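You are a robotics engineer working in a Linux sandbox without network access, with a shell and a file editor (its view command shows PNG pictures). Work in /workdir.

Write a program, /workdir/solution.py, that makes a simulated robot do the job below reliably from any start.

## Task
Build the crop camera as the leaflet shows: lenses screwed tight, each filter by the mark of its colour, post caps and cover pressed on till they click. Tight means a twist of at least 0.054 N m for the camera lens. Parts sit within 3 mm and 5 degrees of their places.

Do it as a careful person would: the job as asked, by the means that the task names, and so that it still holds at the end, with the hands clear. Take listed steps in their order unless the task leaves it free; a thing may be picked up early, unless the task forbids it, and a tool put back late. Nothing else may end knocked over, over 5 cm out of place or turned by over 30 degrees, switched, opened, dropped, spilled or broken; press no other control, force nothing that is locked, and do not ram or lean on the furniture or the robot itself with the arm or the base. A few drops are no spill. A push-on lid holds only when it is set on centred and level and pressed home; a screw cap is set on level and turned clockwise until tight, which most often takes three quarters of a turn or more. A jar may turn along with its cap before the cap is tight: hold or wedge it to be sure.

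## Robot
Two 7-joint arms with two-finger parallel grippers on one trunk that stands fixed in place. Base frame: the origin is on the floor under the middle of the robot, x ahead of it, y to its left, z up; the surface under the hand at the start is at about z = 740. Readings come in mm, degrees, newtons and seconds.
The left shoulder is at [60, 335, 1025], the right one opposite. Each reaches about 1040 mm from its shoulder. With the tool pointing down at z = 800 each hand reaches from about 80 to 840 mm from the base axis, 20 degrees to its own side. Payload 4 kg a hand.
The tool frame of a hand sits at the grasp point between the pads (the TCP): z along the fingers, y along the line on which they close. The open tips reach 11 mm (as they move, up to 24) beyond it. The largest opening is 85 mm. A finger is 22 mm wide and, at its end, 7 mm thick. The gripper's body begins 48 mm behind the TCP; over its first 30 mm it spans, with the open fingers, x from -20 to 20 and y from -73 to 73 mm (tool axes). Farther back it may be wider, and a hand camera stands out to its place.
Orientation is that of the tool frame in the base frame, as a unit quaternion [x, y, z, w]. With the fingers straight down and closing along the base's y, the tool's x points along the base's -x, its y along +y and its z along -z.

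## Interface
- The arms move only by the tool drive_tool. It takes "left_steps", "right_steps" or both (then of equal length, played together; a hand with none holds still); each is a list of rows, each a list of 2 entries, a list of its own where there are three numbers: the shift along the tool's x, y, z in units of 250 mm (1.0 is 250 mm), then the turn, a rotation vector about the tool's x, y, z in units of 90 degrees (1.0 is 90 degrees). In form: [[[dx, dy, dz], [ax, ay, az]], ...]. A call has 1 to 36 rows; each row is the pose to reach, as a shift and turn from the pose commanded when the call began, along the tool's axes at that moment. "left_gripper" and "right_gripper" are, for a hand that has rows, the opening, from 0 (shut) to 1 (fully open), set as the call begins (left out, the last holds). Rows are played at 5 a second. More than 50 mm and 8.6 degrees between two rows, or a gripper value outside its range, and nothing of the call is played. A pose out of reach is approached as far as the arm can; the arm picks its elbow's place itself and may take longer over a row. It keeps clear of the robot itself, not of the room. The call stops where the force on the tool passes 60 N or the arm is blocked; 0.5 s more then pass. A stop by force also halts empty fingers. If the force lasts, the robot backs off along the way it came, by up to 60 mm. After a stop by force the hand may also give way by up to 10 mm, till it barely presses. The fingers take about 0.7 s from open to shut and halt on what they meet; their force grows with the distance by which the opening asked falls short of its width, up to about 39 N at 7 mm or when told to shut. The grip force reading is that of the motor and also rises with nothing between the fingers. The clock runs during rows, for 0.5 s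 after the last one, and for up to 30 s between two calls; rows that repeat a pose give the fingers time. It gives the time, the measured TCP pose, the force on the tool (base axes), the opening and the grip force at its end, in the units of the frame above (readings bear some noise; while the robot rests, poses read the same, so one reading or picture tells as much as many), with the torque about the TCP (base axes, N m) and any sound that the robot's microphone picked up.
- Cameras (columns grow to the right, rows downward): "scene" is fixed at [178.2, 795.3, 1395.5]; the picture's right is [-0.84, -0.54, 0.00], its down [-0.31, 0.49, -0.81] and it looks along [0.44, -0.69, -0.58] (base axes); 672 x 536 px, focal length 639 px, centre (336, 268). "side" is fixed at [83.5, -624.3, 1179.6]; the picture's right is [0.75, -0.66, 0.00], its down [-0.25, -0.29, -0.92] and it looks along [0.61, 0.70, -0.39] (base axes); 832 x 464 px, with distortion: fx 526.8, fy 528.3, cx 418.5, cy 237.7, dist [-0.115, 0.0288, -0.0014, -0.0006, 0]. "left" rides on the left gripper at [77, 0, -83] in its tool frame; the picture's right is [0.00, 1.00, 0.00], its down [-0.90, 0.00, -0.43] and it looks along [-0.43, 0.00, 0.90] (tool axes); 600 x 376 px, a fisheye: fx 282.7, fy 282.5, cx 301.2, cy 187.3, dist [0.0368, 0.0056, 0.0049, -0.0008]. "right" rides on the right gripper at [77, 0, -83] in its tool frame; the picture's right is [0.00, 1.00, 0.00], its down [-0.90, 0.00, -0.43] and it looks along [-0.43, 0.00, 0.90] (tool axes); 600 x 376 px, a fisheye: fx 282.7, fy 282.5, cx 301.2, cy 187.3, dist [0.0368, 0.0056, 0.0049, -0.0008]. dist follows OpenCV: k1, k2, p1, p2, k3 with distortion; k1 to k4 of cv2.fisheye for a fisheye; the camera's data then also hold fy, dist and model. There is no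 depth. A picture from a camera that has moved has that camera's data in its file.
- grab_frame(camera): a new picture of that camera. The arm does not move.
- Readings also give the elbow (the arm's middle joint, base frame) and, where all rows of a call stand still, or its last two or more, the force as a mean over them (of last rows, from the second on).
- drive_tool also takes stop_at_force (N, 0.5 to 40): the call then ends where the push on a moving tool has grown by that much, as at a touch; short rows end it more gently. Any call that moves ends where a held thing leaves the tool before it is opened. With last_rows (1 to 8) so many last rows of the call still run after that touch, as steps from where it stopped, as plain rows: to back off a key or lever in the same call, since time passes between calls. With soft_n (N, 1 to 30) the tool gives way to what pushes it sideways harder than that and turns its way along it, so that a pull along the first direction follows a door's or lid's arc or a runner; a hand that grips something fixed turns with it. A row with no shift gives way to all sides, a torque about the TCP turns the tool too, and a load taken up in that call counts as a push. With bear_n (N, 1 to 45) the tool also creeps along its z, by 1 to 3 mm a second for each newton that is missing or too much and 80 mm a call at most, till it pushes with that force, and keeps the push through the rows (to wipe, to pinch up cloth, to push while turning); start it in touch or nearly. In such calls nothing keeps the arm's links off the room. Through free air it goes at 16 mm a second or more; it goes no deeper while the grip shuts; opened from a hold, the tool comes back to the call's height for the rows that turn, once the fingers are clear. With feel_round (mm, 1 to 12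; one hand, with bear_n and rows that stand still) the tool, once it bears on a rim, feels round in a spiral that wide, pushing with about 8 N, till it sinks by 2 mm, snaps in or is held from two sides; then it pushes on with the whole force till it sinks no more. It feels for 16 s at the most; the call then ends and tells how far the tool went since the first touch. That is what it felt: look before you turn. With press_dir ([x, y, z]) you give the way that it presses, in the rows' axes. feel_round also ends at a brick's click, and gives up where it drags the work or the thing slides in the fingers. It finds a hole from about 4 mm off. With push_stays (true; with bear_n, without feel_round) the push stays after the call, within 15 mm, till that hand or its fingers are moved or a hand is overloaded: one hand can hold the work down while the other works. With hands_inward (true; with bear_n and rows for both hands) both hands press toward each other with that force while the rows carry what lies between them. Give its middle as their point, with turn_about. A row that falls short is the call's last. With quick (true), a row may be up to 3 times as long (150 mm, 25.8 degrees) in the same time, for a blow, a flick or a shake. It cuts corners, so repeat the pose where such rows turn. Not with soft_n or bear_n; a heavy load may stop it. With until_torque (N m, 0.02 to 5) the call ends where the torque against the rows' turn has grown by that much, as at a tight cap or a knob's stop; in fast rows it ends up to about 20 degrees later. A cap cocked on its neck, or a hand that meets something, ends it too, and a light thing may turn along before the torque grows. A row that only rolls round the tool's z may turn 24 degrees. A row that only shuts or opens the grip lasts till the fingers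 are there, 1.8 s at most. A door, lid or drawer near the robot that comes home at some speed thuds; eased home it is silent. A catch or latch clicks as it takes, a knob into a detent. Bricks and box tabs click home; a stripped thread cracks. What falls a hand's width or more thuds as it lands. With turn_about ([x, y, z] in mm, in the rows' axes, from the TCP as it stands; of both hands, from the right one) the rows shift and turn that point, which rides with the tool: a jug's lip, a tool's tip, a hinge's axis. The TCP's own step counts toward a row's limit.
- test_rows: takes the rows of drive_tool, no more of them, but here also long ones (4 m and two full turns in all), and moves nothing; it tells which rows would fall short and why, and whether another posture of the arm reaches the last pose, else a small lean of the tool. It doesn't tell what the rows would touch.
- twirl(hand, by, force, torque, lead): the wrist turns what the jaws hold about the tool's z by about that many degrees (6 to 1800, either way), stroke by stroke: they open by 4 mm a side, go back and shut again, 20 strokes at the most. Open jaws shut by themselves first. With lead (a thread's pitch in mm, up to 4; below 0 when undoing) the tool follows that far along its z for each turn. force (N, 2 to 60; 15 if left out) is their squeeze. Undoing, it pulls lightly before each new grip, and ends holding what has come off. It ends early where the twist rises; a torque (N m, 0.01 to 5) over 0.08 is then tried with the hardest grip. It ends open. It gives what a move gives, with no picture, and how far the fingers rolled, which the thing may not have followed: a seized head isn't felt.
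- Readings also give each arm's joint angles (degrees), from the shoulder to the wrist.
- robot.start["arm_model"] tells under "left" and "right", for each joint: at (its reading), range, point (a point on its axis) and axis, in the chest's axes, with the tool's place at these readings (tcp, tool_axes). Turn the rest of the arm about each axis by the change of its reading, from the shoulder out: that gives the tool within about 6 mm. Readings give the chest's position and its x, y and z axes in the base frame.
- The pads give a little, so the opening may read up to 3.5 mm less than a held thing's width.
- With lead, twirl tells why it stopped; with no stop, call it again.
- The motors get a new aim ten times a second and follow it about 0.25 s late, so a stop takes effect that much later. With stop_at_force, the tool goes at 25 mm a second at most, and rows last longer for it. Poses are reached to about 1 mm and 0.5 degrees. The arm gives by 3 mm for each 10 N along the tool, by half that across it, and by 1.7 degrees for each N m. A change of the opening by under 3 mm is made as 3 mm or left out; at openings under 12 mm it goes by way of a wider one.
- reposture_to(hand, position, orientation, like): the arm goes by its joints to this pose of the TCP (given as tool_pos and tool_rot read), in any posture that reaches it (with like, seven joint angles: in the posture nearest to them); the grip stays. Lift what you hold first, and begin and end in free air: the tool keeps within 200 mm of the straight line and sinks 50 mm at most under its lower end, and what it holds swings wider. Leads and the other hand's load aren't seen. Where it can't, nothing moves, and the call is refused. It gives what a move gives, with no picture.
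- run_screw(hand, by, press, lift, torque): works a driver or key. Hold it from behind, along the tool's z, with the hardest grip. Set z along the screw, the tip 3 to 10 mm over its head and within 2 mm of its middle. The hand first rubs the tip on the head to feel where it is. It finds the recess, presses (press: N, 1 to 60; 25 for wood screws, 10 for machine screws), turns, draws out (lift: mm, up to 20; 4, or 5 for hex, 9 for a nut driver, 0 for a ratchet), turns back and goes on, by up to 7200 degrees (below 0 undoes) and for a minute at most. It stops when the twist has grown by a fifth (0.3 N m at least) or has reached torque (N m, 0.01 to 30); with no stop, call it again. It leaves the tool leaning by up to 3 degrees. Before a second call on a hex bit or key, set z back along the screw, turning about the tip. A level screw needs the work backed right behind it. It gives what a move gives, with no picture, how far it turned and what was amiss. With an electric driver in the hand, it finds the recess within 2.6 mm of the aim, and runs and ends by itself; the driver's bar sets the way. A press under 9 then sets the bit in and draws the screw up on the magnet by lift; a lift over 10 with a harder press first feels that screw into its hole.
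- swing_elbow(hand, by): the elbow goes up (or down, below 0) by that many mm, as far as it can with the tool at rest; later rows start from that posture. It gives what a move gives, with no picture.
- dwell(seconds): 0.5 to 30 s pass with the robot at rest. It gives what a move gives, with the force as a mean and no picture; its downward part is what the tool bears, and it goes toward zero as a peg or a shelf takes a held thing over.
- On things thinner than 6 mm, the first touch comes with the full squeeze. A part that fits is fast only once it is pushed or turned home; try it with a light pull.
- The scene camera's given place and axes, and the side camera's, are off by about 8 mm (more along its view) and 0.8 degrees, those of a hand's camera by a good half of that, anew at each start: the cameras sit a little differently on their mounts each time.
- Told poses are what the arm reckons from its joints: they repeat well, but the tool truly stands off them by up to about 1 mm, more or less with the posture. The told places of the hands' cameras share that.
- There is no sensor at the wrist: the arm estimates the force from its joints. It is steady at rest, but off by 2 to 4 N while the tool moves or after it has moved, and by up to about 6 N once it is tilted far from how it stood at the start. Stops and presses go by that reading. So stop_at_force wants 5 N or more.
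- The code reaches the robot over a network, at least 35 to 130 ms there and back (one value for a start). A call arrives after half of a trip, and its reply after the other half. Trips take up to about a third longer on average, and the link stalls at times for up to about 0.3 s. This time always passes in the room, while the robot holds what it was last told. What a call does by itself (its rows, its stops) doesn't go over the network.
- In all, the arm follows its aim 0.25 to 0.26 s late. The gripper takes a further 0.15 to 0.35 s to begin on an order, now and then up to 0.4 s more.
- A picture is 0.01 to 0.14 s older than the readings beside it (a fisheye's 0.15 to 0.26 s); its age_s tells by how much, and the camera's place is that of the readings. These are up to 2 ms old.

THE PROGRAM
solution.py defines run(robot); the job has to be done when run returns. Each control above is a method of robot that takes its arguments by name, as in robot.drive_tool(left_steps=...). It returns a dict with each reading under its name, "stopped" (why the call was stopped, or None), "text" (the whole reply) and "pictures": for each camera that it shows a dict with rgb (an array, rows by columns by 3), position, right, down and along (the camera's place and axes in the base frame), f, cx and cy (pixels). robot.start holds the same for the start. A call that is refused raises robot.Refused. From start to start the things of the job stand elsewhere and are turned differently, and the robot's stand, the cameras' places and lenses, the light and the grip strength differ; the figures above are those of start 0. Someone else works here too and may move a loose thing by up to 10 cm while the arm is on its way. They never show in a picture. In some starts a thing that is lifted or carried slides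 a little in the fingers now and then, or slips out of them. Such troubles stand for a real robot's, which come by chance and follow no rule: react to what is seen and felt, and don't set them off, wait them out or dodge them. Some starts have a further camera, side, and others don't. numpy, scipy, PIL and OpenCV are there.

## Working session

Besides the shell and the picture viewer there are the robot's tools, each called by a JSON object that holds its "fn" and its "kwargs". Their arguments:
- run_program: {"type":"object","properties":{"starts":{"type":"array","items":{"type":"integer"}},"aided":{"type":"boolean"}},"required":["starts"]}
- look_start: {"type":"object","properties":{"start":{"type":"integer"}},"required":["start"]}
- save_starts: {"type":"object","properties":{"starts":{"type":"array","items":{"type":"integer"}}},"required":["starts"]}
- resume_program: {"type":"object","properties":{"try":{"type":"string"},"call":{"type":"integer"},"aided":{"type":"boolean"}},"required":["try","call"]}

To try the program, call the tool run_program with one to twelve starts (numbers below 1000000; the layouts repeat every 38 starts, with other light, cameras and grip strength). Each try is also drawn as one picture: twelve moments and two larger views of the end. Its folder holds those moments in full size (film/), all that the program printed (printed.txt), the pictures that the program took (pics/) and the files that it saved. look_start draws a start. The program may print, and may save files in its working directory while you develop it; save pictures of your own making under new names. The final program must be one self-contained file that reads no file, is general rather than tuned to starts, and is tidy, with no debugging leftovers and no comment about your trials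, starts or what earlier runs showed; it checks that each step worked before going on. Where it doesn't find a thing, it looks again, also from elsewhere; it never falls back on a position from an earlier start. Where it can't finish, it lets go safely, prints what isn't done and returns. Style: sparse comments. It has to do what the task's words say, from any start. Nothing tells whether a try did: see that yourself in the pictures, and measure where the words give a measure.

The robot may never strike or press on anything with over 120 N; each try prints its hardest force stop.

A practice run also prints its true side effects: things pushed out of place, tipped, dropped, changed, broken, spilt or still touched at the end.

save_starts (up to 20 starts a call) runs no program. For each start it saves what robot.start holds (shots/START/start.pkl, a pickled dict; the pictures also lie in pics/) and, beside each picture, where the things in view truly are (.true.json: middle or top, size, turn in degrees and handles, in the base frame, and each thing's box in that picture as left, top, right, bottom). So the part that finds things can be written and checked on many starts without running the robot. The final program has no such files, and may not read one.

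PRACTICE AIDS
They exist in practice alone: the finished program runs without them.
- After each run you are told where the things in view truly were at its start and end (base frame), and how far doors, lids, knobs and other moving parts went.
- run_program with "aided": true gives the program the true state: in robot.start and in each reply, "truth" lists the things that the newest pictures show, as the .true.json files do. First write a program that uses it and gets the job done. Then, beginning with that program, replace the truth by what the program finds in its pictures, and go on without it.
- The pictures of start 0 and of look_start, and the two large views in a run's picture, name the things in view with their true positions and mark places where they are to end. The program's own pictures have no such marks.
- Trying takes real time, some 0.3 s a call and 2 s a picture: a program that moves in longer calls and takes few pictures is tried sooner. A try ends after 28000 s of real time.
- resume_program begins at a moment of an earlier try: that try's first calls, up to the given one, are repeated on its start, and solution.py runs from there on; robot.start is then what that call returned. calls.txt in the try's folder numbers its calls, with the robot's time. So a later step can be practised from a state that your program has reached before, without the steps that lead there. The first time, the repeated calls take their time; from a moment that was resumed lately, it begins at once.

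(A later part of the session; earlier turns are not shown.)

```bash
cd /workdir && cat src/b_vision.py src/c_find.py
```

```text
# ---------------------------------------------------------------- pictures

CAMERA = shift(77, 0, -83) @ turn(Z * 90) @ turn(X * -25.5)


def project(lens, points):
    """Fisheye projection of points given in the camera frame."""
    radius = np.hypot(points[..., 0], points[..., 1]) + 1e-9
    theta = np.minimum(np.arctan2(radius, points[..., 2]), 1.6)
    scale = theta * np.polyval([*lens["dist"][::-1], 1], theta ** 2) / radius
    return points[..., :2] * scale[..., None] * (lens["f"], lens["fy"]) + (lens["cx"], lens["cy"])


def silhouette(lens, points, mask):
    chords = points[:, None] + (np.roll(points, len(points) // 3, 0) - points)[:, None] * [[0], [1 / 3], [2 / 3]]
    outline = cv2.convexHull(np.round(project(lens, chords.reshape(-1, 3)) * 4).astype(np.int32))
    return cv2.fillConvexPoly(mask, outline, 1, shift=2)


def blind_area(lens, opening, offset):
    """The pixels that show the fingers or lie outside the image circle."""
    rows, columns = lens["rgb"].shape[:2]
    mask = cv2.circle(np.ones((rows, columns), np.uint8), (columns // 2, rows // 2), 312, 0, -1)
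    for block in finger_blocks(opening):
        silhouette(lens, apply(inverse(CAMERA @ offset), block), mask)
    return mask


def chroma(rgb):
    level = rgb.mean(2)
    a = (rgb[..., 0] - rgb[..., 1]) / (level + 10)
    b = (rgb[..., 2] - (rgb[..., 0] + rgb[..., 1]) / 2) / (level + 10)
    return level, np.hypot(a, b), np.degrees(np.arctan2(b, a))


def classify(rgb):
    level, strength, hue = chroma(rgb)
    within = lambda low, high, least: ((hue - low) % 360 < high - low) & (strength > least) & (level > 28)
    rules = (
        (within(150, 225, 0.25), GREEN), (within(35, 92, 0.33), PURPLE), (within(-35, 0, 0.4), RED),
        (within(-58, -35, 0.56), ORANGE), (within(-100, -58, 0.56), YELLOW), (within(-100, -30, 0.17), WOOD),
        (level < 48, DARK), (within(92, 150, 0.3) & (level > 58), BLUE), (within(92, 150, 0.2) & (level > 95), BLUE),
        (level > 122, WHITE), (strength < 0.5, GREY))
    return np.select(*zip(*rules), OTHER).astype(np.uint16)


def sample(image, pixels, smooth=False):
    grid = pixels.reshape(len(pixels), -1, 2).astype(np.float32)
    values = cv2.remap(image, grid, None, cv2.INTER_LINEAR if smooth else cv2.INTER_NEAREST)
    return values.reshape(pixels.shape[:-1] + image.shape[2:])


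class View:
    """A hand camera's picture, balanced so that the table always has the same colour."""

    def __init__(self, picture, tool, opening, offset):
        self.picture, self.tool = picture, tool
        self.told = shift(picture["position"])
        axes = np.array([picture["right"], picture["down"], picture["along"]]).T
        self.told[:3, :3] = Rotation.from_matrix(axes).as_matrix()
        self.pose = self.told @ offset
        blind = cv2.dilate(blind_area(picture, opening, offset), np.ones((3, 3))) > 0
        rgb = cv2.GaussianBlur(picture["rgb"].astype(np.float32), (0, 0), 0.7)
        level, strength, hue = chroma(rgb)
        table = (hue > 100) & (hue < 150) & (strength > 0.15) & (level > 55) & ~blind
        if table.sum() > 2000:
            rgb *= np.float32([90, 120, 150]) / np.median(rgb[table], 0)
        self.rgb = rgb
        self.labels = np.where(blind, UNSEEN, classify(rgb)).astype(np.uint16)

    def pixels(self, points):
        return project(self.picture, apply(inverse(self.pose), points))

    def labels_without(self, things):
        mask = np.zeros(self.labels.shape, np.uint8)
        for thing in things:
            silhouette(self.picture, apply(inverse(self.pose), thing.hull), mask)
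        return np.where(cv2.dilate(mask, np.ones((3, 3))), UNSEEN, self.labels).astype(np.uint16)

    def outline(self, things, others):
        """The edges of things that should show in this picture."""
        eye, parts = spot(self.pose), []
        for thing in things:
            rows = thing.shape.edges(apply(inverse(thing.pose), eye))
            rows[:, :9] = (rows[:, :9].reshape(-1, 3) @ thing.pose[:3, :3].T).reshape(-1, 9)
            parts.append(rows + np.r_[thing.position, np.zeros(7)])
        rows = np.vstack(parts)
        tints = rows[:, 9].astype(np.uint16)
        probes = rows[:, :3] + 0.3 * rows[:, 6:9]
        keep = sample(self.labels, self.pixels(probes)) != UNSEEN
        for thing in (*things, *others):
            local = inverse(thing.pose)
            depth = thing.shape.entries(apply(local, eye), apply(local, probes))
            keep &= depth.min(1) > -1.2
            if thing in things:
                alike = tints[:, None] == thing.shape.table[:, 7]
                keep &= ~(alike & np.isfinite(depth)).any(1)
        return rows[keep, :3], rows[keep, 3:6], rows[keep, 6:9], tints[keep]

    def find_edges(self, points, tangents, outward, tints, reach):
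        """Looks across each expected edge for the real one: normals, offsets (px), found."""
        pixels = self.pixels(points)
        along = unit(self.pixels(points + 0.1 * tangents) - pixels)
        normals = along[:, ::-1] * [-1, 1]
        normals *= np.sign(((self.pixels(points + 0.1 * outward) - pixels) * normals).sum(1))[:, None]
        steps = np.arange(-round(2 * reach) - 5, round(2 * reach) + 6) / 2
        line = pixels[:, None] + steps[:, None] * normals[:, None]
        profile = sum(sample(self.rgb, line + k * along[:, None], True) for k in (-1, 0, 1)) / 3
        contrast = norm(profile[:, 4:-2] - profile[:, 2:-4])
        labels = sample(self.labels, line)
        member = (labels & tints[:, None]) > 0
        inside, outside = member[:, :-6] | member[:, 1:-5], member[:, 6:] & member[:, 5:-1]
        fitting = inside & (~outside | (tints == ANY)[:, None]) & (labels[:, 6:] != UNSEEN)
        steps = steps[3:-3]
        peak = (contrast >= np.roll(contrast, 1, 1)) & (contrast >= np.roll(contrast, -1, 1))
        merit = contrast * peak * np.where(fitting, 1, 0.25) * (1 - 0.6 * (steps / steps[-1]) ** 2)
        row, best = np.arange(len(points)), merit[:, 1:-1].argmax(1) + 1
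        a, b, c = (contrast[row, best + k] for k in (-1, 0, 1))
        offsets = steps[best] + 0.25 * np.clip((a - c) / np.minimum(a - 2 * b + c, -1e-6), -1, 1)
        trust = np.where(fitting[row, best], 1, 0.3) * peak[row, best] * np.clip((b - 3) / 8, 0, 1)
        return normals, offsets, trust


Fit = namedtuple("Fit", "motion quality count information")


def fit(things, views, slack, others=(), reach=5.0, axes=np.eye(3)):
    """Moves things together onto the edges in the pictures.

    slack is the doubt about their pose: three shifts and three turns along axes.
    """
    others = [other for other in others if other not in things and other.near(things[0], 40)]
    pivot = shift(things[0].position)
    prior = np.diag(1 / np.square(slack))
    state, motion = np.zeros(6), np.eye(4)
    for span in reach * np.array([1, 0.7, 0.45, 0.25, 0.1, 0.1]):
        moved = [thing.moved(motion) for thing in things]
        rows = [np.zeros((0, 9))]
        for view in views:
            points, *rest = view.outline(moved, others)
            if len(points):
                width = max(1.5, span * view.picture["f"] / np.median(norm(points - spot(view.pose))))
                normals, offsets, trust = view.find_edges(points, *rest, width)
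                slope = np.stack([((view.pixels(points + 0.1 * e) - view.pixels(points - 0.1 * e)) * normals).sum(1)
                                  for e in (X, Y, Z)], 1) / 0.2
                lever = np.radians(np.cross(points - moved[0].position, slope))
                rows.append(np.c_[slope @ axes, lever @ axes, offsets, trust, np.full(len(points), width)])
        rows = np.vstack(rows)
        jacobian, (offsets, trust, width) = rows[:, :6], rows[:, 6:].T
        step = np.zeros(6)
        for scale in (1, 0.6, 0.4, 0.4):
            weight = 3 * trust / (1 + ((offsets - jacobian @ step) / (scale * width)) ** 2) ** 2
            information = jacobian.T @ (jacobian * weight[:, None])
            step = np.linalg.solve(information + prior, jacobian.T @ (weight * offsets) - prior @ state)
        state += step
        motion = shift(axes @ state[:3]) @ pivot @ turn(axes @ state[3:]) @ inverse(pivot)
    agreement = trust * np.exp(-0.5 * ((offsets - jacobian @ step) / 0.7) ** 2)
    return Fit(motion, agreement.sum() / (len(rows) + 6), len(rows), information)


def refine(thing, views, slack, others=(), reach=5.0, axes=np.eye(3)):
    result = fit([thing], views, slack, others, reach, axes)
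    return Thing(thing.shape, result.motion @ thing.pose, result.quality)


# ---------------------------------------------------------------- finding things

class Chart:
    """A level grid on which pictures are laid out as seen from above."""

    def __init__(self, low, high, cell):
        self.cell = cell
        self.grid = np.dstack(np.meshgrid(*(np.arange(a, b, cell) for a, b in zip(low, high)), indexing="ij"))

    def layers(self, views, hidden, tint, height):
        """For each view: +1 where it shows the tint, -1 where another, 0 where it cannot tell."""
        points = np.dstack([self.grid, np.full(self.grid.shape[:2], height)])
        for view in views:
            labels = sample(view.labels_without(hidden), view.pixels(points))
            steepness = (view.pose[2, 3] - height) / norm(points - spot(view.pose))
            seen = (labels != UNSEEN) & (steepness > 0.42)
            yield np.float32(np.where(labels & tint, 1, -1) * seen), steepness ** 4 * seen

    def blend(self, views, hidden, tint, height):
        signs, weights = np.array(list(self.layers(views, hidden, tint, height))).swapaxes(0, 1)
        return np.float32((signs * weights).sum(0) / (weights.sum(0) + 1e-3))

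    def stencil(self, patches, yaw):
        """A filter made of rectangles or discs (length, width, offset, weight), each lying on the last."""
        reach = int(max(np.hypot(p[0] / 2, p[1] / 2 + abs(p[2])) for p in patches) / self.cell) + 1
        steps = np.arange(-reach, reach + 1) * self.cell
        u, v = np.moveaxis(np.dstack(np.meshgrid(steps, steps, indexing="ij")) @ turn(Z * yaw)[:2, :2], 2, 0)
        zones = np.zeros(u.shape, int)
        for zone, (length, width, offset, _) in enumerate(patches, 1):
            inside = (abs(u) < length / 2) & (abs(v - offset) < width / 2) if width else np.hypot(u, v) < length / 2
            zones[inside] = zone
        return np.float32(sum(p[3] * (zones == k) / (zones == k).sum() for k, p in enumerate(patches, 1)))

    def peaks(self, layers, patches, yaws, allowed, least, spacing, most):
        """The best matches of a stencil, as place and yaw."""
        best, best_yaw = np.full(self.grid.shape[:2], -9.0), np.zeros(self.grid.shape[:2])
        for layer, yaw in product(layers, yaws):
            score = cv2.filter2D(layer, -1, self.stencil(patches, yaw), borderType=cv2.BORDER_CONSTANT)
            best_yaw[score > best] = yaw
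            best = np.maximum(best, score)
        best[~allowed(self.grid)] = -9
        found = []
        while best.max() > least and len(found) < most:
            cell = np.unravel_index(best.argmax(), best.shape)
            found.append((self.grid[cell], best_yaw[cell]))
            best[norm(self.grid - self.grid[cell]) < spacing] = -9
        return found


BENCH_AREA = ((150, -750), (1120, 750))


def nearest_views(views, thing, count):
    """The views that show a thing most fully and from nearest by."""
    def merit(view):
        seen = (sample(view.labels, view.pixels(thing.hull)) != UNSEEN).mean()
        return seen ** 2 / norm(thing.position - spot(view.pose))
    return [view for view in sorted(views, key=merit, reverse=True)[:count] if merit(view) > 0] or views[:1]


def best_of(guesses, views, slack, others, reach, bias=lambda thing: 0):
    fits = [refine(guess, views, slack, others, reach) for guess in guesses]
    return max(fits, key=lambda thing: thing.quality + bias(thing))


def table_top(views):
    """A test for whether places lie on the table."""
    chart = Chart(*BENCH_AREA, 8)
    blue = cv2.morphologyEx(np.uint8(chart.blend(views, (), BLUE, TABLE) > 0.5), cv2.MORPH_OPEN, np.ones((5, 5)))
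    corners = cv2.convexHull(np.float32(chart.grid[blue > 0]))[:, 0]
    inward = unit(np.roll(corners, -1, 0) - corners)[:, ::-1] * [-1, 1]
    return lambda places: (places @ inward.T - (corners * inward).sum(1)).min(-1) > 25


def find_leaflet(views):
    chart = Chart(*BENCH_AREA, 6)
    patches = ((480, 150, 35, -0.6), (420, 110, 55, 1))
    ahead = lambda places: (places[..., 0] > 450) & (places[..., 0] < 980) & (abs(places[..., 1]) < 550)
    peaks = chart.peaks([chart.blend(views, (), ANY & ~BLUE & ~WOOD, TABLE + 3)], patches, range(-135, -44, 3),
                        ahead, 1.0, 60, 1)
    for place, yaw in peaks:
        guess = Thing(LEAFLET, shift(place, TABLE + 2) @ turn(Z * yaw) @ turn(X * LEAN))
        return refine(guess, views, (12, 12, 0.5, 1, 1, 3), reach=10)


def find_long(shape, views, others, allowed, area=BENCH_AREA):
    """The best match for one of the big things, or None."""
    chart = Chart(*area, 3)
    hidden = [t for t in others if t.shape not in (JIG, TRAY) and (t.shape.tint & shape.tint or t.shape is LEAFLET)]
    patches = [(shape.length + 24, shape.width + 24, 0, -0.5), (shape.length, shape.width, 0, 1)]
    if shape is JIG:
        patches.append((196, 50, 0, -0.3))
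    if shape is TRAY:
        hidden += [t for t in others if t.shape in (JIG, BOARD, MOUNT)]
    layer = chart.blend(views, hidden, shape.tint, TABLE + (40 if shape is COVER else 7))
    found = []
    for place, yaw in chart.peaks([layer], patches, range(0, 180, 5), allowed, 0.55, 70, 3):
        guess = resting(shape, place, turn(Z * yaw))
        chosen = nearest_views(views, guess, 3)
        if shape in (BOARD, MOUNT):
            found.append(settle_long(guess.moved(shift(Z * 5)), chosen, others))
        else:
            guesses = [guess] + [Thing(shape, guess.pose @ turn(Z * 90))] * (shape is TRAY)
            found.append(best_of(guesses, chosen, (8, 8, 0.3, 0.1, 0.1, 4), others, 9))
    return max((t for t in found if t.quality > 0.3), key=lambda t: t.quality, default=None)


def settle_long(guess, views, others):
    """Fits a board or mount that may lie propped on something, and finds the board's marked side."""
    level = at(guess.position, turn(Z * heading(guess.pose[:, 0])))
    guesses = [guess.pose] + [level @ turn(X * roll) for roll in (-28, 0, 28)]
    fits = [refine(Thing(guess.shape, pose), views, (8, 8, 6, 15, 5, 4), others, 8, level[:3, :3]) for pose in guesses]
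    best = max(fits, key=lambda thing: thing.quality)
    if best.shape is BOARD:
        turned = Thing(BOARD, best.pose @ turn(Z * 180), best.quality)
        best = max(best, turned, key=lambda board: read_marks(board, views)[1:].sum())
    return best


def read_marks(board, views):
    """How much of each band colour (rows) shows at each of the board's marks (columns)."""
    patch = np.array([[(port + x, y, 1) for x in range(-6, 7, 2) for y in (-19, -18, -17)] for port in PORTS])
    labels = np.hstack([sample(view.labels, view.pixels(apply(board.pose, patch))) for view in views])
    tints = [tint | WOOD * (tint == YELLOW) for tint in BANDS.values()]
    return np.array([((labels & tint) > 0).mean(1) for tint in tints])


def floor_under(place, things):
    top = TABLE
    for thing in things:
        local = inverse(thing.pose)
        eye, point = apply(local, np.array([[*place, 2000], [*place, TABLE]]))
        top = max(top, TABLE - thing.shape.entries(eye, point[None]).min())
    return top


def settle_small(shape, place, views, others):
    """Fits a small round part that may stand, lie or stand on its head."""
    floor = floor_under(place, [t for t in others if t.shape in (JIG, TRAY, RACK, BOARD, BACK)])
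    attitudes = [turn(Z * yaw) @ turn(Y * 90) for yaw in range(0, 360 if shape is LENS else 180, 30)]
    guesses = [resting(shape, place, attitude, floor) for attitude in attitudes + [np.eye(4)]]
    usual = lambda thing: 0.06 * ((thing.pose[2, 2] > 0.7) != (shape is LENS))
    return max((refine_small(guess, views, others, 4) for guess in guesses), key=lambda t: t.quality + usual(t))


def refine_small(thing, views, others, reach):
    lying = abs(thing.pose[2, 2]) < 0.7
    return refine(thing, views, (5, 5, 1.5, 6, 6, 20) if lying else (5, 5, 0.7, 1, 1, 1), others, reach)


def find_small(shape, views, others, allowed, count, area=BENCH_AREA):
    """Up to count parts of one of the small kinds, the surest first."""
    found = []
    for rack in (t for t in others if t.shape is RACK and shape is LENS):
        for hole in RACK_HOLES:
            guess = Thing(LENS, rack.pose @ shift(hole, 0, 4.5))
            chosen = nearest_views(views, guess, 2)
            barrel = apply(guess.pose, lifted(rim(rod(16, 0, 0, ANY), 3.0)[0], 9))
            labels = np.hstack([sample(view.labels, view.pixels(barrel)) for view in chosen])
            known = any(t.shape is LENS and norm(t.position - guess.position) < 12 for t in others)
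            if ((labels & BLACK) > 0).sum() > 0.75 * max((labels != UNSEEN).sum(), 10) and not known:
                found.append(refine(guess, chosen, (1.5, 1.5, 0.5, 1, 1, 1), others, 2))
    chart = Chart(*area, 2)
    hidden = [t for t in others + found if t.shape not in (JIG, TRAY) and (t.shape is not RACK or shape is LENS)]
    layers = [np.maximum(layer, 0) for layer, _ in chart.layers(views, hidden, shape.tint, TABLE + 9)]
    patches = ((shape.width + 22, 0, 0, -0.6), (shape.width + 12, 0, 0, 0), (shape.width, 0, 0, 1))
    for place, _ in chart.peaks(layers, patches, [0], allowed, 0.3, 22, count + 2):
        thing = settle_small(shape, place, nearest_views(views, resting(shape, place, np.eye(4)), 1), others)
        if thing.quality > 0.3 and all(norm(thing.position - other.position) > 13 for other in found):
            found.append(thing)
    return sorted(found, key=lambda thing: -thing.quality)[:count]


def camera_offset(views, jig):
    """How a camera really sits on its mount, and where the jig is, from several views of the jig."""
    sightings = []
    for view in views:
        group = [jig, Thing(BACK, jig.pose)]
        result = fit(group, [view], (6, 6, 6, 0.5, 0.5, 1), reach=8)
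        spread = np.linalg.inv(result.information + 1e-3 * np.eye(6)) + np.diag([0.5] * 3 + [0.01] * 3)
        if result.quality > 0.35 and result.count > 40:
            sightings.append((view.told, inverse(view.pose) @ result.motion @ jig.pose,
                              np.linalg.inv(np.linalg.cholesky(spread))))
    if len(sightings) < 2:
        raise Trouble("the jig is not seen well enough")

    def unpack(x):
        return shift(x[:3]) @ turn(x[3:6]), at(jig.position + (*x[6:8], 0), turn(Z * x[8]) @ jig.pose)

    def misfit(x):
        offset, pose = unpack(x)
        seen = [(told @ offset @ sighting, scale) for told, sighting, scale in sightings]
        errors = [scale @ np.r_[spot(one) - spot(pose), turn_of(one @ inverse(pose))] for one, scale in seen]
        return np.r_[np.ravel(errors), x[:3] / 5, x[3:6] / 0.5]

    offset, pose = unpack(least_squares(misfit, np.zeros(9), loss="soft_l1").x)
    return offset, Thing(JIG, pose)
```

```bash
cd /workdir && cat src/d_arm.py src/e_plan.py
```

```text
# ---------------------------------------------------------------- room and arms

@lru_cache(None)
def pad_points(opening):
    gap, tip = opening / 2, fingertip(opening)
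    points = [(x, gap + y, tip - back) for x in np.linspace(-11, 11, 7) for y in (0, 3.5, 7) for back in (0,)]
    points += [(x, gap + y, tip - back) for x in (-11, 11) for y in (0, 7) for back in range(4, 40, 4)]
    points += [(x, gap + 11 + back / 7, tip - back) for x in (-8, -3, 3, 8) for back in range(8, 44, 6)]
    return np.vstack([np.array(points) * (1, side, 1) for side in (-1, 1)])


@lru_cache(None)
def body_points(opening):
    points = []
    for block in finger_blocks(opening)[4:]:
        for face in np.split(block, 2):
            for a, b in zip(face, np.roll(face, 1, 0)):
                line = np.linspace(a, b, int(norm(a - b) / 12) + 1, endpoint=False)
                points += [line, line * (0, 1, 1)]
    for z in range(-90, -380, -25):
        points.append(lifted(rim(rod(90 if z > -160 else 130, 0, 0, ANY), 45.0)[0], z))
    points.append(apply(CAMERA, np.array(list(product(range(-24, 25, 12), range(-24, 25, 12), (3, -35))))))
    return np.unique(np.vstack(points).round(), axis=0)


class Terrain:
    """How high things stand at each place. The finger pads may touch the thing named as skip."""

    CORNER, SIZE = np.array([50, -800]), (1200, 1600)

    def __init__(self, things, skip=None, floor=TABLE):
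        self.bare = np.full(self.SIZE, floor, np.float32)
        self.add(self.bare, [thing for thing in things if thing is not skip])
        self.whole = self.add(self.bare.copy(), [thing for thing in things if thing is skip])
        self.widened = {}

    def cells(self, points):
        cells = np.clip(np.round(points[..., :2] - self.CORNER).astype(int), 0, np.array(self.SIZE) - 1)
        return cells[..., 0], cells[..., 1]

    def add(self, heights, things):
        for thing in things:
            cloud = apply(thing.pose, thing.shape.cloud)
            np.maximum.at(heights, self.cells(cloud), np.float32(cloud[:, 2]))
        return heights

    def headroom(self, poses, points, margin, whole=True):
        """For each pose, the least height of the points over whatever stands within margin of them."""
        if (margin, whole) not in self.widened:
            form = cv2.getStructuringElement(cv2.MORPH_ELLIPSE if 1 < margin < 5 else cv2.MORPH_RECT, (2 * margin + 1,) * 2)
            self.widened[margin, whole] = cv2.dilate(self.whole if whole else self.bare, form)
        placed = apply(poses, points)
        return (placed[..., 2] - self.widened[margin, whole][self.cells(placed)]).min(-1)

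    def crowding(self, poses, width, opening):
        """A cost for each pose of a hand that opens from width to opening: inf where it would touch."""
        pads = np.vstack([pad_points(width), pad_points(opening)])
        room = self.headroom(poses, pads, 1, False)
        cost = np.where(room > 0.7, 1.5 * np.maximum(2 - room, 0), np.inf)
        free = poses[room > 0.7]
        body = self.headroom(free, body_points(opening), 7)
        cost[room > 0.7] += (1.5 * (self.headroom(free, pads, 2, False) < 0.7)
                             + 1.0 * (self.headroom(free, pads, 4, False) < 0.7)
                             + np.where(body > 4, np.maximum(14 - body, 0) / 5, np.inf))
        return cost


def yaw_of(poses):
    x, z = poses[..., :3, 0], poses[..., :3, 2]
    return heading(-x - x[..., 2:] * (z - Z) / (1 - z[..., 2:]))


class Arm:
    REACH = 728

    def __init__(self, robot, side):
        self.robot, self.side = robot, side
        self.sign = 1 if side == "left" else -1
        self.shoulder = np.array(robot.start["chest position"]) + (60, 335 * self.sign, 0)
        self.offset = np.eye(4)
        self.load = None
        self.snapped = False
        self.read(robot.start)
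        self.aim = self.pose

    def read(self, reply):
        self.pose = shift(reply[self.side + "_tool_pos"])
        self.pose[:3, :3] = Rotation.from_quat(reply[self.side + "_tool_rot"]).as_matrix()
        self.opening = reply[self.side + "_opening"]
        self.force = np.array(reply[self.side + "_force"])
        self.joints = reply[self.side + "_joint angles"]

    def call(self, name, **arguments):
        try:
            reply = getattr(self.robot, name)(**arguments)
        except self.robot.Refused as refusal:
            raise Trouble(str(refusal))
        self.read(reply)
        self.snapped |= any(sound in reply["text"] for sound in ("snap", "click"))
        return reply

    def look(self):
        picture = self.robot.grab_frame(camera=self.side)["pictures"][self.side]
        return View(picture, self.pose, self.opening, self.offset)

    # reach

    def wrist(self, poses):
        return spot(poses) - 310 * poses[..., :3, 2] - self.shoulder

    def twist(self, poses):
        """The hand's yaw, counted from the middle of the last joint's range."""
        return wrap(yaw_of(poses) - heading(self.wrist(poses)) - 180)

    def strain(self, poses):
        """A cost for each pose: inf where the arm cannot take it."""
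        wrist = self.wrist(poses)
        span = norm(wrist)
        dip = np.arcsin(wrist[..., 2] / span) - np.arccos(np.clip((span ** 2 - 78000) / (630 * span), -1, 1))
        forearm = unit(wrist * (1, 1, 0)) * np.cos(dip)[..., None] + Z * np.sin(dip)[..., None]
        inward = -self.sign * wrist[..., 1]
        fine = ((span < self.REACH) & (span > 330) & (angle(forearm, poses[..., :3, 2]) < 108)
                & (abs(self.twist(poses)) < 160) & (wrist[..., 0] > np.clip(inward, 100, 215)) & (inward < 620))
        return np.where(fine, np.maximum(span - 700, 0) / 40 + np.maximum(inward - 335, 0) / 200, np.inf)

    def drawn_in(self, pose):
        """The pose, moved toward the shoulder as far as the reach calls for."""
        wrist = self.wrist(pose)
        excess = norm(wrist[:2]) - np.sqrt(max(self.REACH ** 2 - wrist[2] ** 2, 0))
        return shift(-unit(wrist[:2]) * max(excess, 0), 0) @ pose

    def overlook(self, point, height, twist, pitch):
        """A pose from which the camera sees the point clear of the fingers."""
        attitude = down(heading(point - self.shoulder) + 180 + twist, pitch)
        sight = (attitude @ CAMERA @ turn(X * 12))[:3, 2]
        return self.drawn_in(at(point + sight * height / sight[2] - spot(attitude @ CAMERA), attitude))

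    # moving

    def drive(self, poses, opening=None, **options):
        """Plays the poses as rows. Returns whether a stop that was asked for ended them."""
        poses = np.array(poses)
        if opening is not None:
            options[self.side + "_gripper"] = float(np.clip(opening / 85, 0, 1))
        while len(poses):
            steps = inverse(self.aim) @ poses[:36]
            turns = Rotation.from_matrix(steps[:, :3, :3]).as_rotvec(degrees=True)
            count = np.append(norm(turns) > 155, True).argmax()
            rows = np.stack([spot(steps) / 250, turns / 90], 1)[:count].tolist()
            reply = self.call("drive_tool", **{self.side + "_steps": rows}, **options)
            self.aim, poses = poses[count - 1], poses[count:]
            if reply["stopped"] or "out of reach" in reply["text"]:
                self.aim = self.pose
                if "as much as was asked" in reply["text"]:
                    return True
                raise Trouble(f"{self.side} arm: {reply['stopped'] or 'out of reach'}")
        return False

    def line(self, goals, step=45.0, degrees=8.3):
        poses = [self.aim]
        for goal in goals:
            start = poses[-1]
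            way, spin = spot(goal) - spot(start), turn_of(goal @ inverse(start))
            count = int(max(norm(way) / step, norm(spin) / degrees)) + 1
            poses += [at(spot(start) + way * k / count, turn(spin * k / count) @ start) for k in range(1, count + 1)]
        return poses[1:]

    def move(self, goal, step=30.0, opening=None, rest=0):
        self.drive(self.line([goal], step) + [goal] * rest, opening)

    def grip(self, opening):
        self.drive([self.aim], opening)

    def creep(self, goal, force=6.0, step=3.0):
        """Goes straight to the goal unless it meets something. Returns how far it fell short."""
        start, way = self.aim, unit(spot(goal) - spot(self.aim))
        if self.drive(self.line([goal], step), stop_at_force=force):
            self.aim = at(spot(start) + way * ((spot(self.pose) - spot(start)) @ way), goal)
        return (spot(goal) - spot(self.pose)) @ way

    def feel(self, radius, force):
        """Bears down and feels round for the hole."""
        self.drive([self.aim] * 3, bear_n=force, feel_round=radius, press_dir=(-self.aim[2, :3]).tolist())
        self.aim = at(spot(self.pose), self.aim)

    def travel(self, goal, terrain, opening=None):
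        """Goes to the goal over whatever stands in the way, keeping the last joint within its range."""
        ends = np.array([self.aim, goal])
        twists = self.twist(ends)
        if abs(twists[0]) > 120 and twists[0] * self.joints[6] * self.sign > 0:
            twists[0] -= 360 * np.sign(twists[0])
        yaws = twists + heading(self.wrist(ends)) + 180
        leans = np.array([turn_of(swing(-Z, pose[:3, 2])) for pose in ends])
        count = int(max(norm(spot(goal) - spot(self.aim)) / 40,
                        np.hypot(yaws[1] - yaws[0], norm(leans[1] - leans[0])) / 7.7)) + 1
        between = lambda pair: np.linspace(*pair, count + 1)
        path = np.array([at(position, turn(lean) @ down(yaw))
                         for position, lean, yaw in zip(between(spot(ends)), between(leans), between(yaws))])
        gaps = {round(self.opening), round(self.opening if opening is None else opening)}
        points = [outline(gap) for gap in gaps for outline in (pad_points, body_points)]
        points = np.vstack(points + ([self.load.hull] if self.load else []))
        floor = apply(path, points)[..., 2].min(1) - TABLE
        lift = np.maximum.reduce([14 - terrain.headroom(path, points, 20), 30 - floor, np.zeros(count + 1)])
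        heights = np.pad(path[:, 2, 3] + lift, 1, mode="edge")
        path[:, 2, 3] = np.maximum.reduce([heights[1:-1], heights[:-2] - 12, heights[2:] - 12])
        stations = [self.drawn_in(pose) for pose in path[bool(lift[0] < 1):-1 if lift[-1] < 1 else None]]
        self.drive(self.line(stations + [goal]) + [goal] * 2, opening)
        error = self.pose @ inverse(goal)
        if norm(spot(self.pose) - spot(goal)) > 2 or norm(turn_of(error)) > 0.8:
            self.aim = self.pose
            self.move(goal, rest=2)
        else:
            self.aim = at(spot(goal) + 0.25 * (spot(self.pose) - spot(goal)), turn(turn_of(error) / 2) @ goal)

    def spin(self, degrees, sink=0.0):
        """Turns clockwise about the tool's own axis while going sink along it."""
        count = int(abs(degrees) / 23) + 1
        rows = [[[0, 0, sink * k / count / 250], [0, 0, degrees * k / count / 90]] for k in range(1, count + 1)]
        reply = self.call("drive_tool", **{self.side + "_steps": rows})
        self.aim = self.aim @ shift(Z * sink) @ turn(Z * degrees)
        if reply["stopped"] or "out of reach" in reply["text"]:
            self.aim = self.pose
            raise Trouble(f"{self.side} arm: {reply['stopped'] or 'out of reach'}")


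# ---------------------------------------------------------------- planning

Grasp = namedtuple("Grasp", "cost arm pose width opening")
Hold = namedtuple("Hold", "frame contact width cost yaws rolls")
Goals = namedtuple("Goals", "poses costs seated")

# How far above its seat a part first meets what it goes onto.
LEAD = {BOARD: 21, MOUNT: 19, CAP: 8, LENS: 3, COVER: 42, **{shape: 9 for shape in FILTERS.values()}}
PITCHES = (0, 8, -8, 15, -15, 22, -22, 30, -30, 40, -40, 50, 60)


def opening_for(width):
    return min(85, round(width) + (10 if width < 40 else 18))


def way_out(poses):
    """Upward, but never along the line on which the fingers close."""
    closing = poses[..., :3, 1]
    return unit(Z - closing * closing[..., 2:])


def holds(part):
    """Where the pads can take a part; in each frame, y is the line on which they close."""
    shape, axis = part.shape, part.pose[:3, 2]

    def frame(position, along):
        across = unit(np.cross(Z, along))
        pose = shift(position)
        pose[:3, :3] = np.c_[along, across, np.cross(along, across)]
        return pose

    def patch(xs, zs):
        return np.array([(x, 0, z) for x in xs for z in zs], float)

    if shape.round:
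        body = shape.solids[0]
        middle = apply(part.pose, Z * (body.top + body.bottom) / 2)
        line = np.linspace(-1, 1, 7) * ((body.top - body.bottom) / 2 - 1.5)
        if abs(axis[2]) > 0.7:
            upright = at(middle, swing(Z, axis * np.sign(axis[2])))
            return [Hold(upright, patch([0], line), shape.width, 0, range(0, 360, 15), [0])]
        ends = frame(part.position, unit(np.cross(axis, Z)))
        return [Hold(frame(middle, axis), patch(line, [0]), shape.width, 0, (0, 180), (0, 8, -8, 16, -16)),
                Hold(ends, patch((-3, 0, 3), (0, 2, 4)), shape.top - shape.bottom, 2, (0, 180), [0])]
    along = part.pose[:3, 0]
    own = float(np.degrees(np.arcsin(part.pose[:3, 1] @ frame(0 * Z, along)[:3, 2])))
    stations, height, contact = {
        BOARD: ([0], 5, patch((-6, 0, 6), (-3, -1, 1, 3))),
        MOUNT: ([25, -25, 38, -38, 55, -55, 75, -75], 0, patch((-6, 0, 6), (-3, -1, 1, 3))),
        COVER: ([0, 25, -25, 50, -50, 75, -75], 8, patch((-6, 0, 6), (-6, 0, 6, 12)))}[shape]
    return [Hold(frame(apply(part.pose, np.array([x, 0, height])), along), contact, shape.width, abs(x) / 40,
                 (0, 180), sorted({own, 0, 6, -6, 12, -12, 18, -18, 24, -24})) for x in stations]


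def misfit(shape, held):
    """How far a part, held at this pose in the tool frame, is from lying flat between the pads."""
    return np.degrees(np.arcsin(abs(held[1, 2]))) if shape.round else np.degrees(np.arccos(min(abs(held[1, 1]), 1)))


def squared(shape, held):
    """The pose in the tool frame once the pads have centred the part and, if it is nearly so, flattened it."""
    error = misfit(shape, held)
    if error < 9:
        axis = held[:3, 2 if shape.round else 1]
        flat = axis * (1, 0, 1) if shape.round else Y * np.sign(axis[1])
        pivot = shift(0, 0, 18)
        held = pivot @ swing(axis, flat) @ inverse(pivot) @ held
    return shift(0, -held[1, 3], 0) @ held if error < 9 or shape.round else held


def seat_goals(shape, seat):
    turns = range(0, 360, 10) if shape.round else (0,) if shape is BOARD else (0, 180)
    return Goals(np.array([seat @ turn(Z * yaw) for yaw in turns]), np.zeros(len(turns)), True)


def table_goals(part, places):
    """Poses in which a part may be put down for a fresh grip: standing, lying, or as it is."""
    shape, axis = part.shape, part.pose[:3, 2]
    attitudes = [(np.eye(4), 10)] if shape is not LENS else []
    attitudes += [(turn(Y * 90) @ turn(Z * roll), 13 + 3 * (shape is not LENS))
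                  for roll in range(0, 360, 15) if shape.round]
    attitudes += [(part.pose, 12 if not shape.round else 17 if axis[2] > -0.7 else 40)]
    poses, costs = [], []
    for (attitude, cost), yaw in product(attitudes, range(0, 360, 30)):
        pose = resting(shape, (0, 0), turn(Z * yaw) @ attitude).pose
        poses += [shift(place, 0) @ pose for place in places]
        costs += [cost + k / 4 for k in range(len(places))]
    return Goals(np.array(poses), np.array(costs, float), False)


def choose_goal(arm, shape, held, width, goals, terrain, start):
    """The cheapest of the goals for a part held so: its cost and the part's pose there."""
    if goals.seated and misfit(shape, held) > 9:
        return np.inf, None
    tools = goals.poses @ inverse(held)
    tilt = angle(tools[:, :3, 2], -Z)
    hover = shift(Z * (LEAD[shape] + 22 if goals.seated else 20)) @ tools
    costs = (goals.costs + arm.strain(tools) + arm.strain(hover) + np.where(tilt < 82, tilt / 40, np.inf)
             + abs(arm.twist(tools) - arm.twist(start)) / 200)
    fine = np.isfinite(costs)
    if fine.any():
        costs[fine] += terrain.crowding(tools[fine], round(width), round(width) + (6 if width < 40 else 12))
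    return costs.min(), goals.poses[costs.argmin()]


def choose_grasp(arms, part, goal_sets, terrain, preference):
    """The best way to take a part so that it can also be brought to one of the goals."""
    options = []
    for number, hold in enumerate(holds(part)):
        width = round(hold.width)
        tip, opening = fingertip(width), opening_for(width)
        keys = list(product(hold.yaws, PITCHES, hold.rolls))
        attitudes = hold.frame @ np.array([down(*key) for key in keys])
        slips = np.array([(x, 0, tip - depth) for x in (0, 3, -3, 6, -6) for depth in (0, 1.5, 3, 4.5, 6, 7.5, 10)])
        poses = (attitudes[:, None] @ np.array([shift(-slip) for slip in slips])).reshape(-1, 4, 4)
        contact = apply(inverse(poses) @ hold.frame, hold.contact)
        grip = np.clip(np.minimum(11 - abs(contact[..., 0]), tip - contact[..., 2]) / 3, 0, 1).mean(1)
        askew = 0 if part.shape.round else np.degrees(np.arccos(np.minimum(abs(poses[:, :3, 1] @ part.pose[:3, 1]), 1)))
        base = (hold.cost + np.where(grip > 0.3, 6 * (1 - grip), np.inf) + angle(poses[:, :3, 2], -Z) / 20
                + np.degrees(np.arcsin(abs(poses[:, 2, 1]))) / 10 + askew / 3 + np.tile(abs(slips[:, 0]), len(keys)) / 12)
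        raised = lambda height: at(spot(poses) + way_out(poses) * height, poses)
        strains = [arm.strain(poses) + arm.strain(raised(50)) + preference(arm, poses) for arm in arms]
        fine = np.isfinite(base + np.min(strains, 0))
        base[fine] += terrain.crowding(poses[fine], width, opening)
        fine &= np.isfinite(base)
        base[fine] += terrain.crowding(raised(12)[fine], opening, opening)
        for arm, strain in zip(arms, strains):
            for k in np.flatnonzero(np.isfinite(base + strain)):
                alike = keys[k // len(slips)][len(hold.yaws) > 2:]
                options.append((Grasp(base[k] + strain[k], arm, poses[k], width, opening),
                                (arm, number, alike, k % len(slips))))
    best, tried = None, set()
    for grasp, kind in sorted(options, key=lambda option: option[0].cost):
        if best and (grasp.cost > best.cost - 0.5 or len(tried) > 900):
            break
        if kind not in tried:
            tried.add(kind)
            held = squared(part.shape, inverse(grasp.pose) @ part.pose)
            for goals in goal_sets:
                if not best or grasp.cost + goals.costs.min() < best.cost:
                    cost = choose_goal(grasp.arm, part.shape, held, grasp.width, goals, terrain, grasp.pose)[0]
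                    if grasp.cost + cost < (best.cost if best else np.inf):
                        best = grasp._replace(cost=grasp.cost + cost)
    if not best:
        raise Trouble(f"no way to take the {part.shape.name}")
    return best
```

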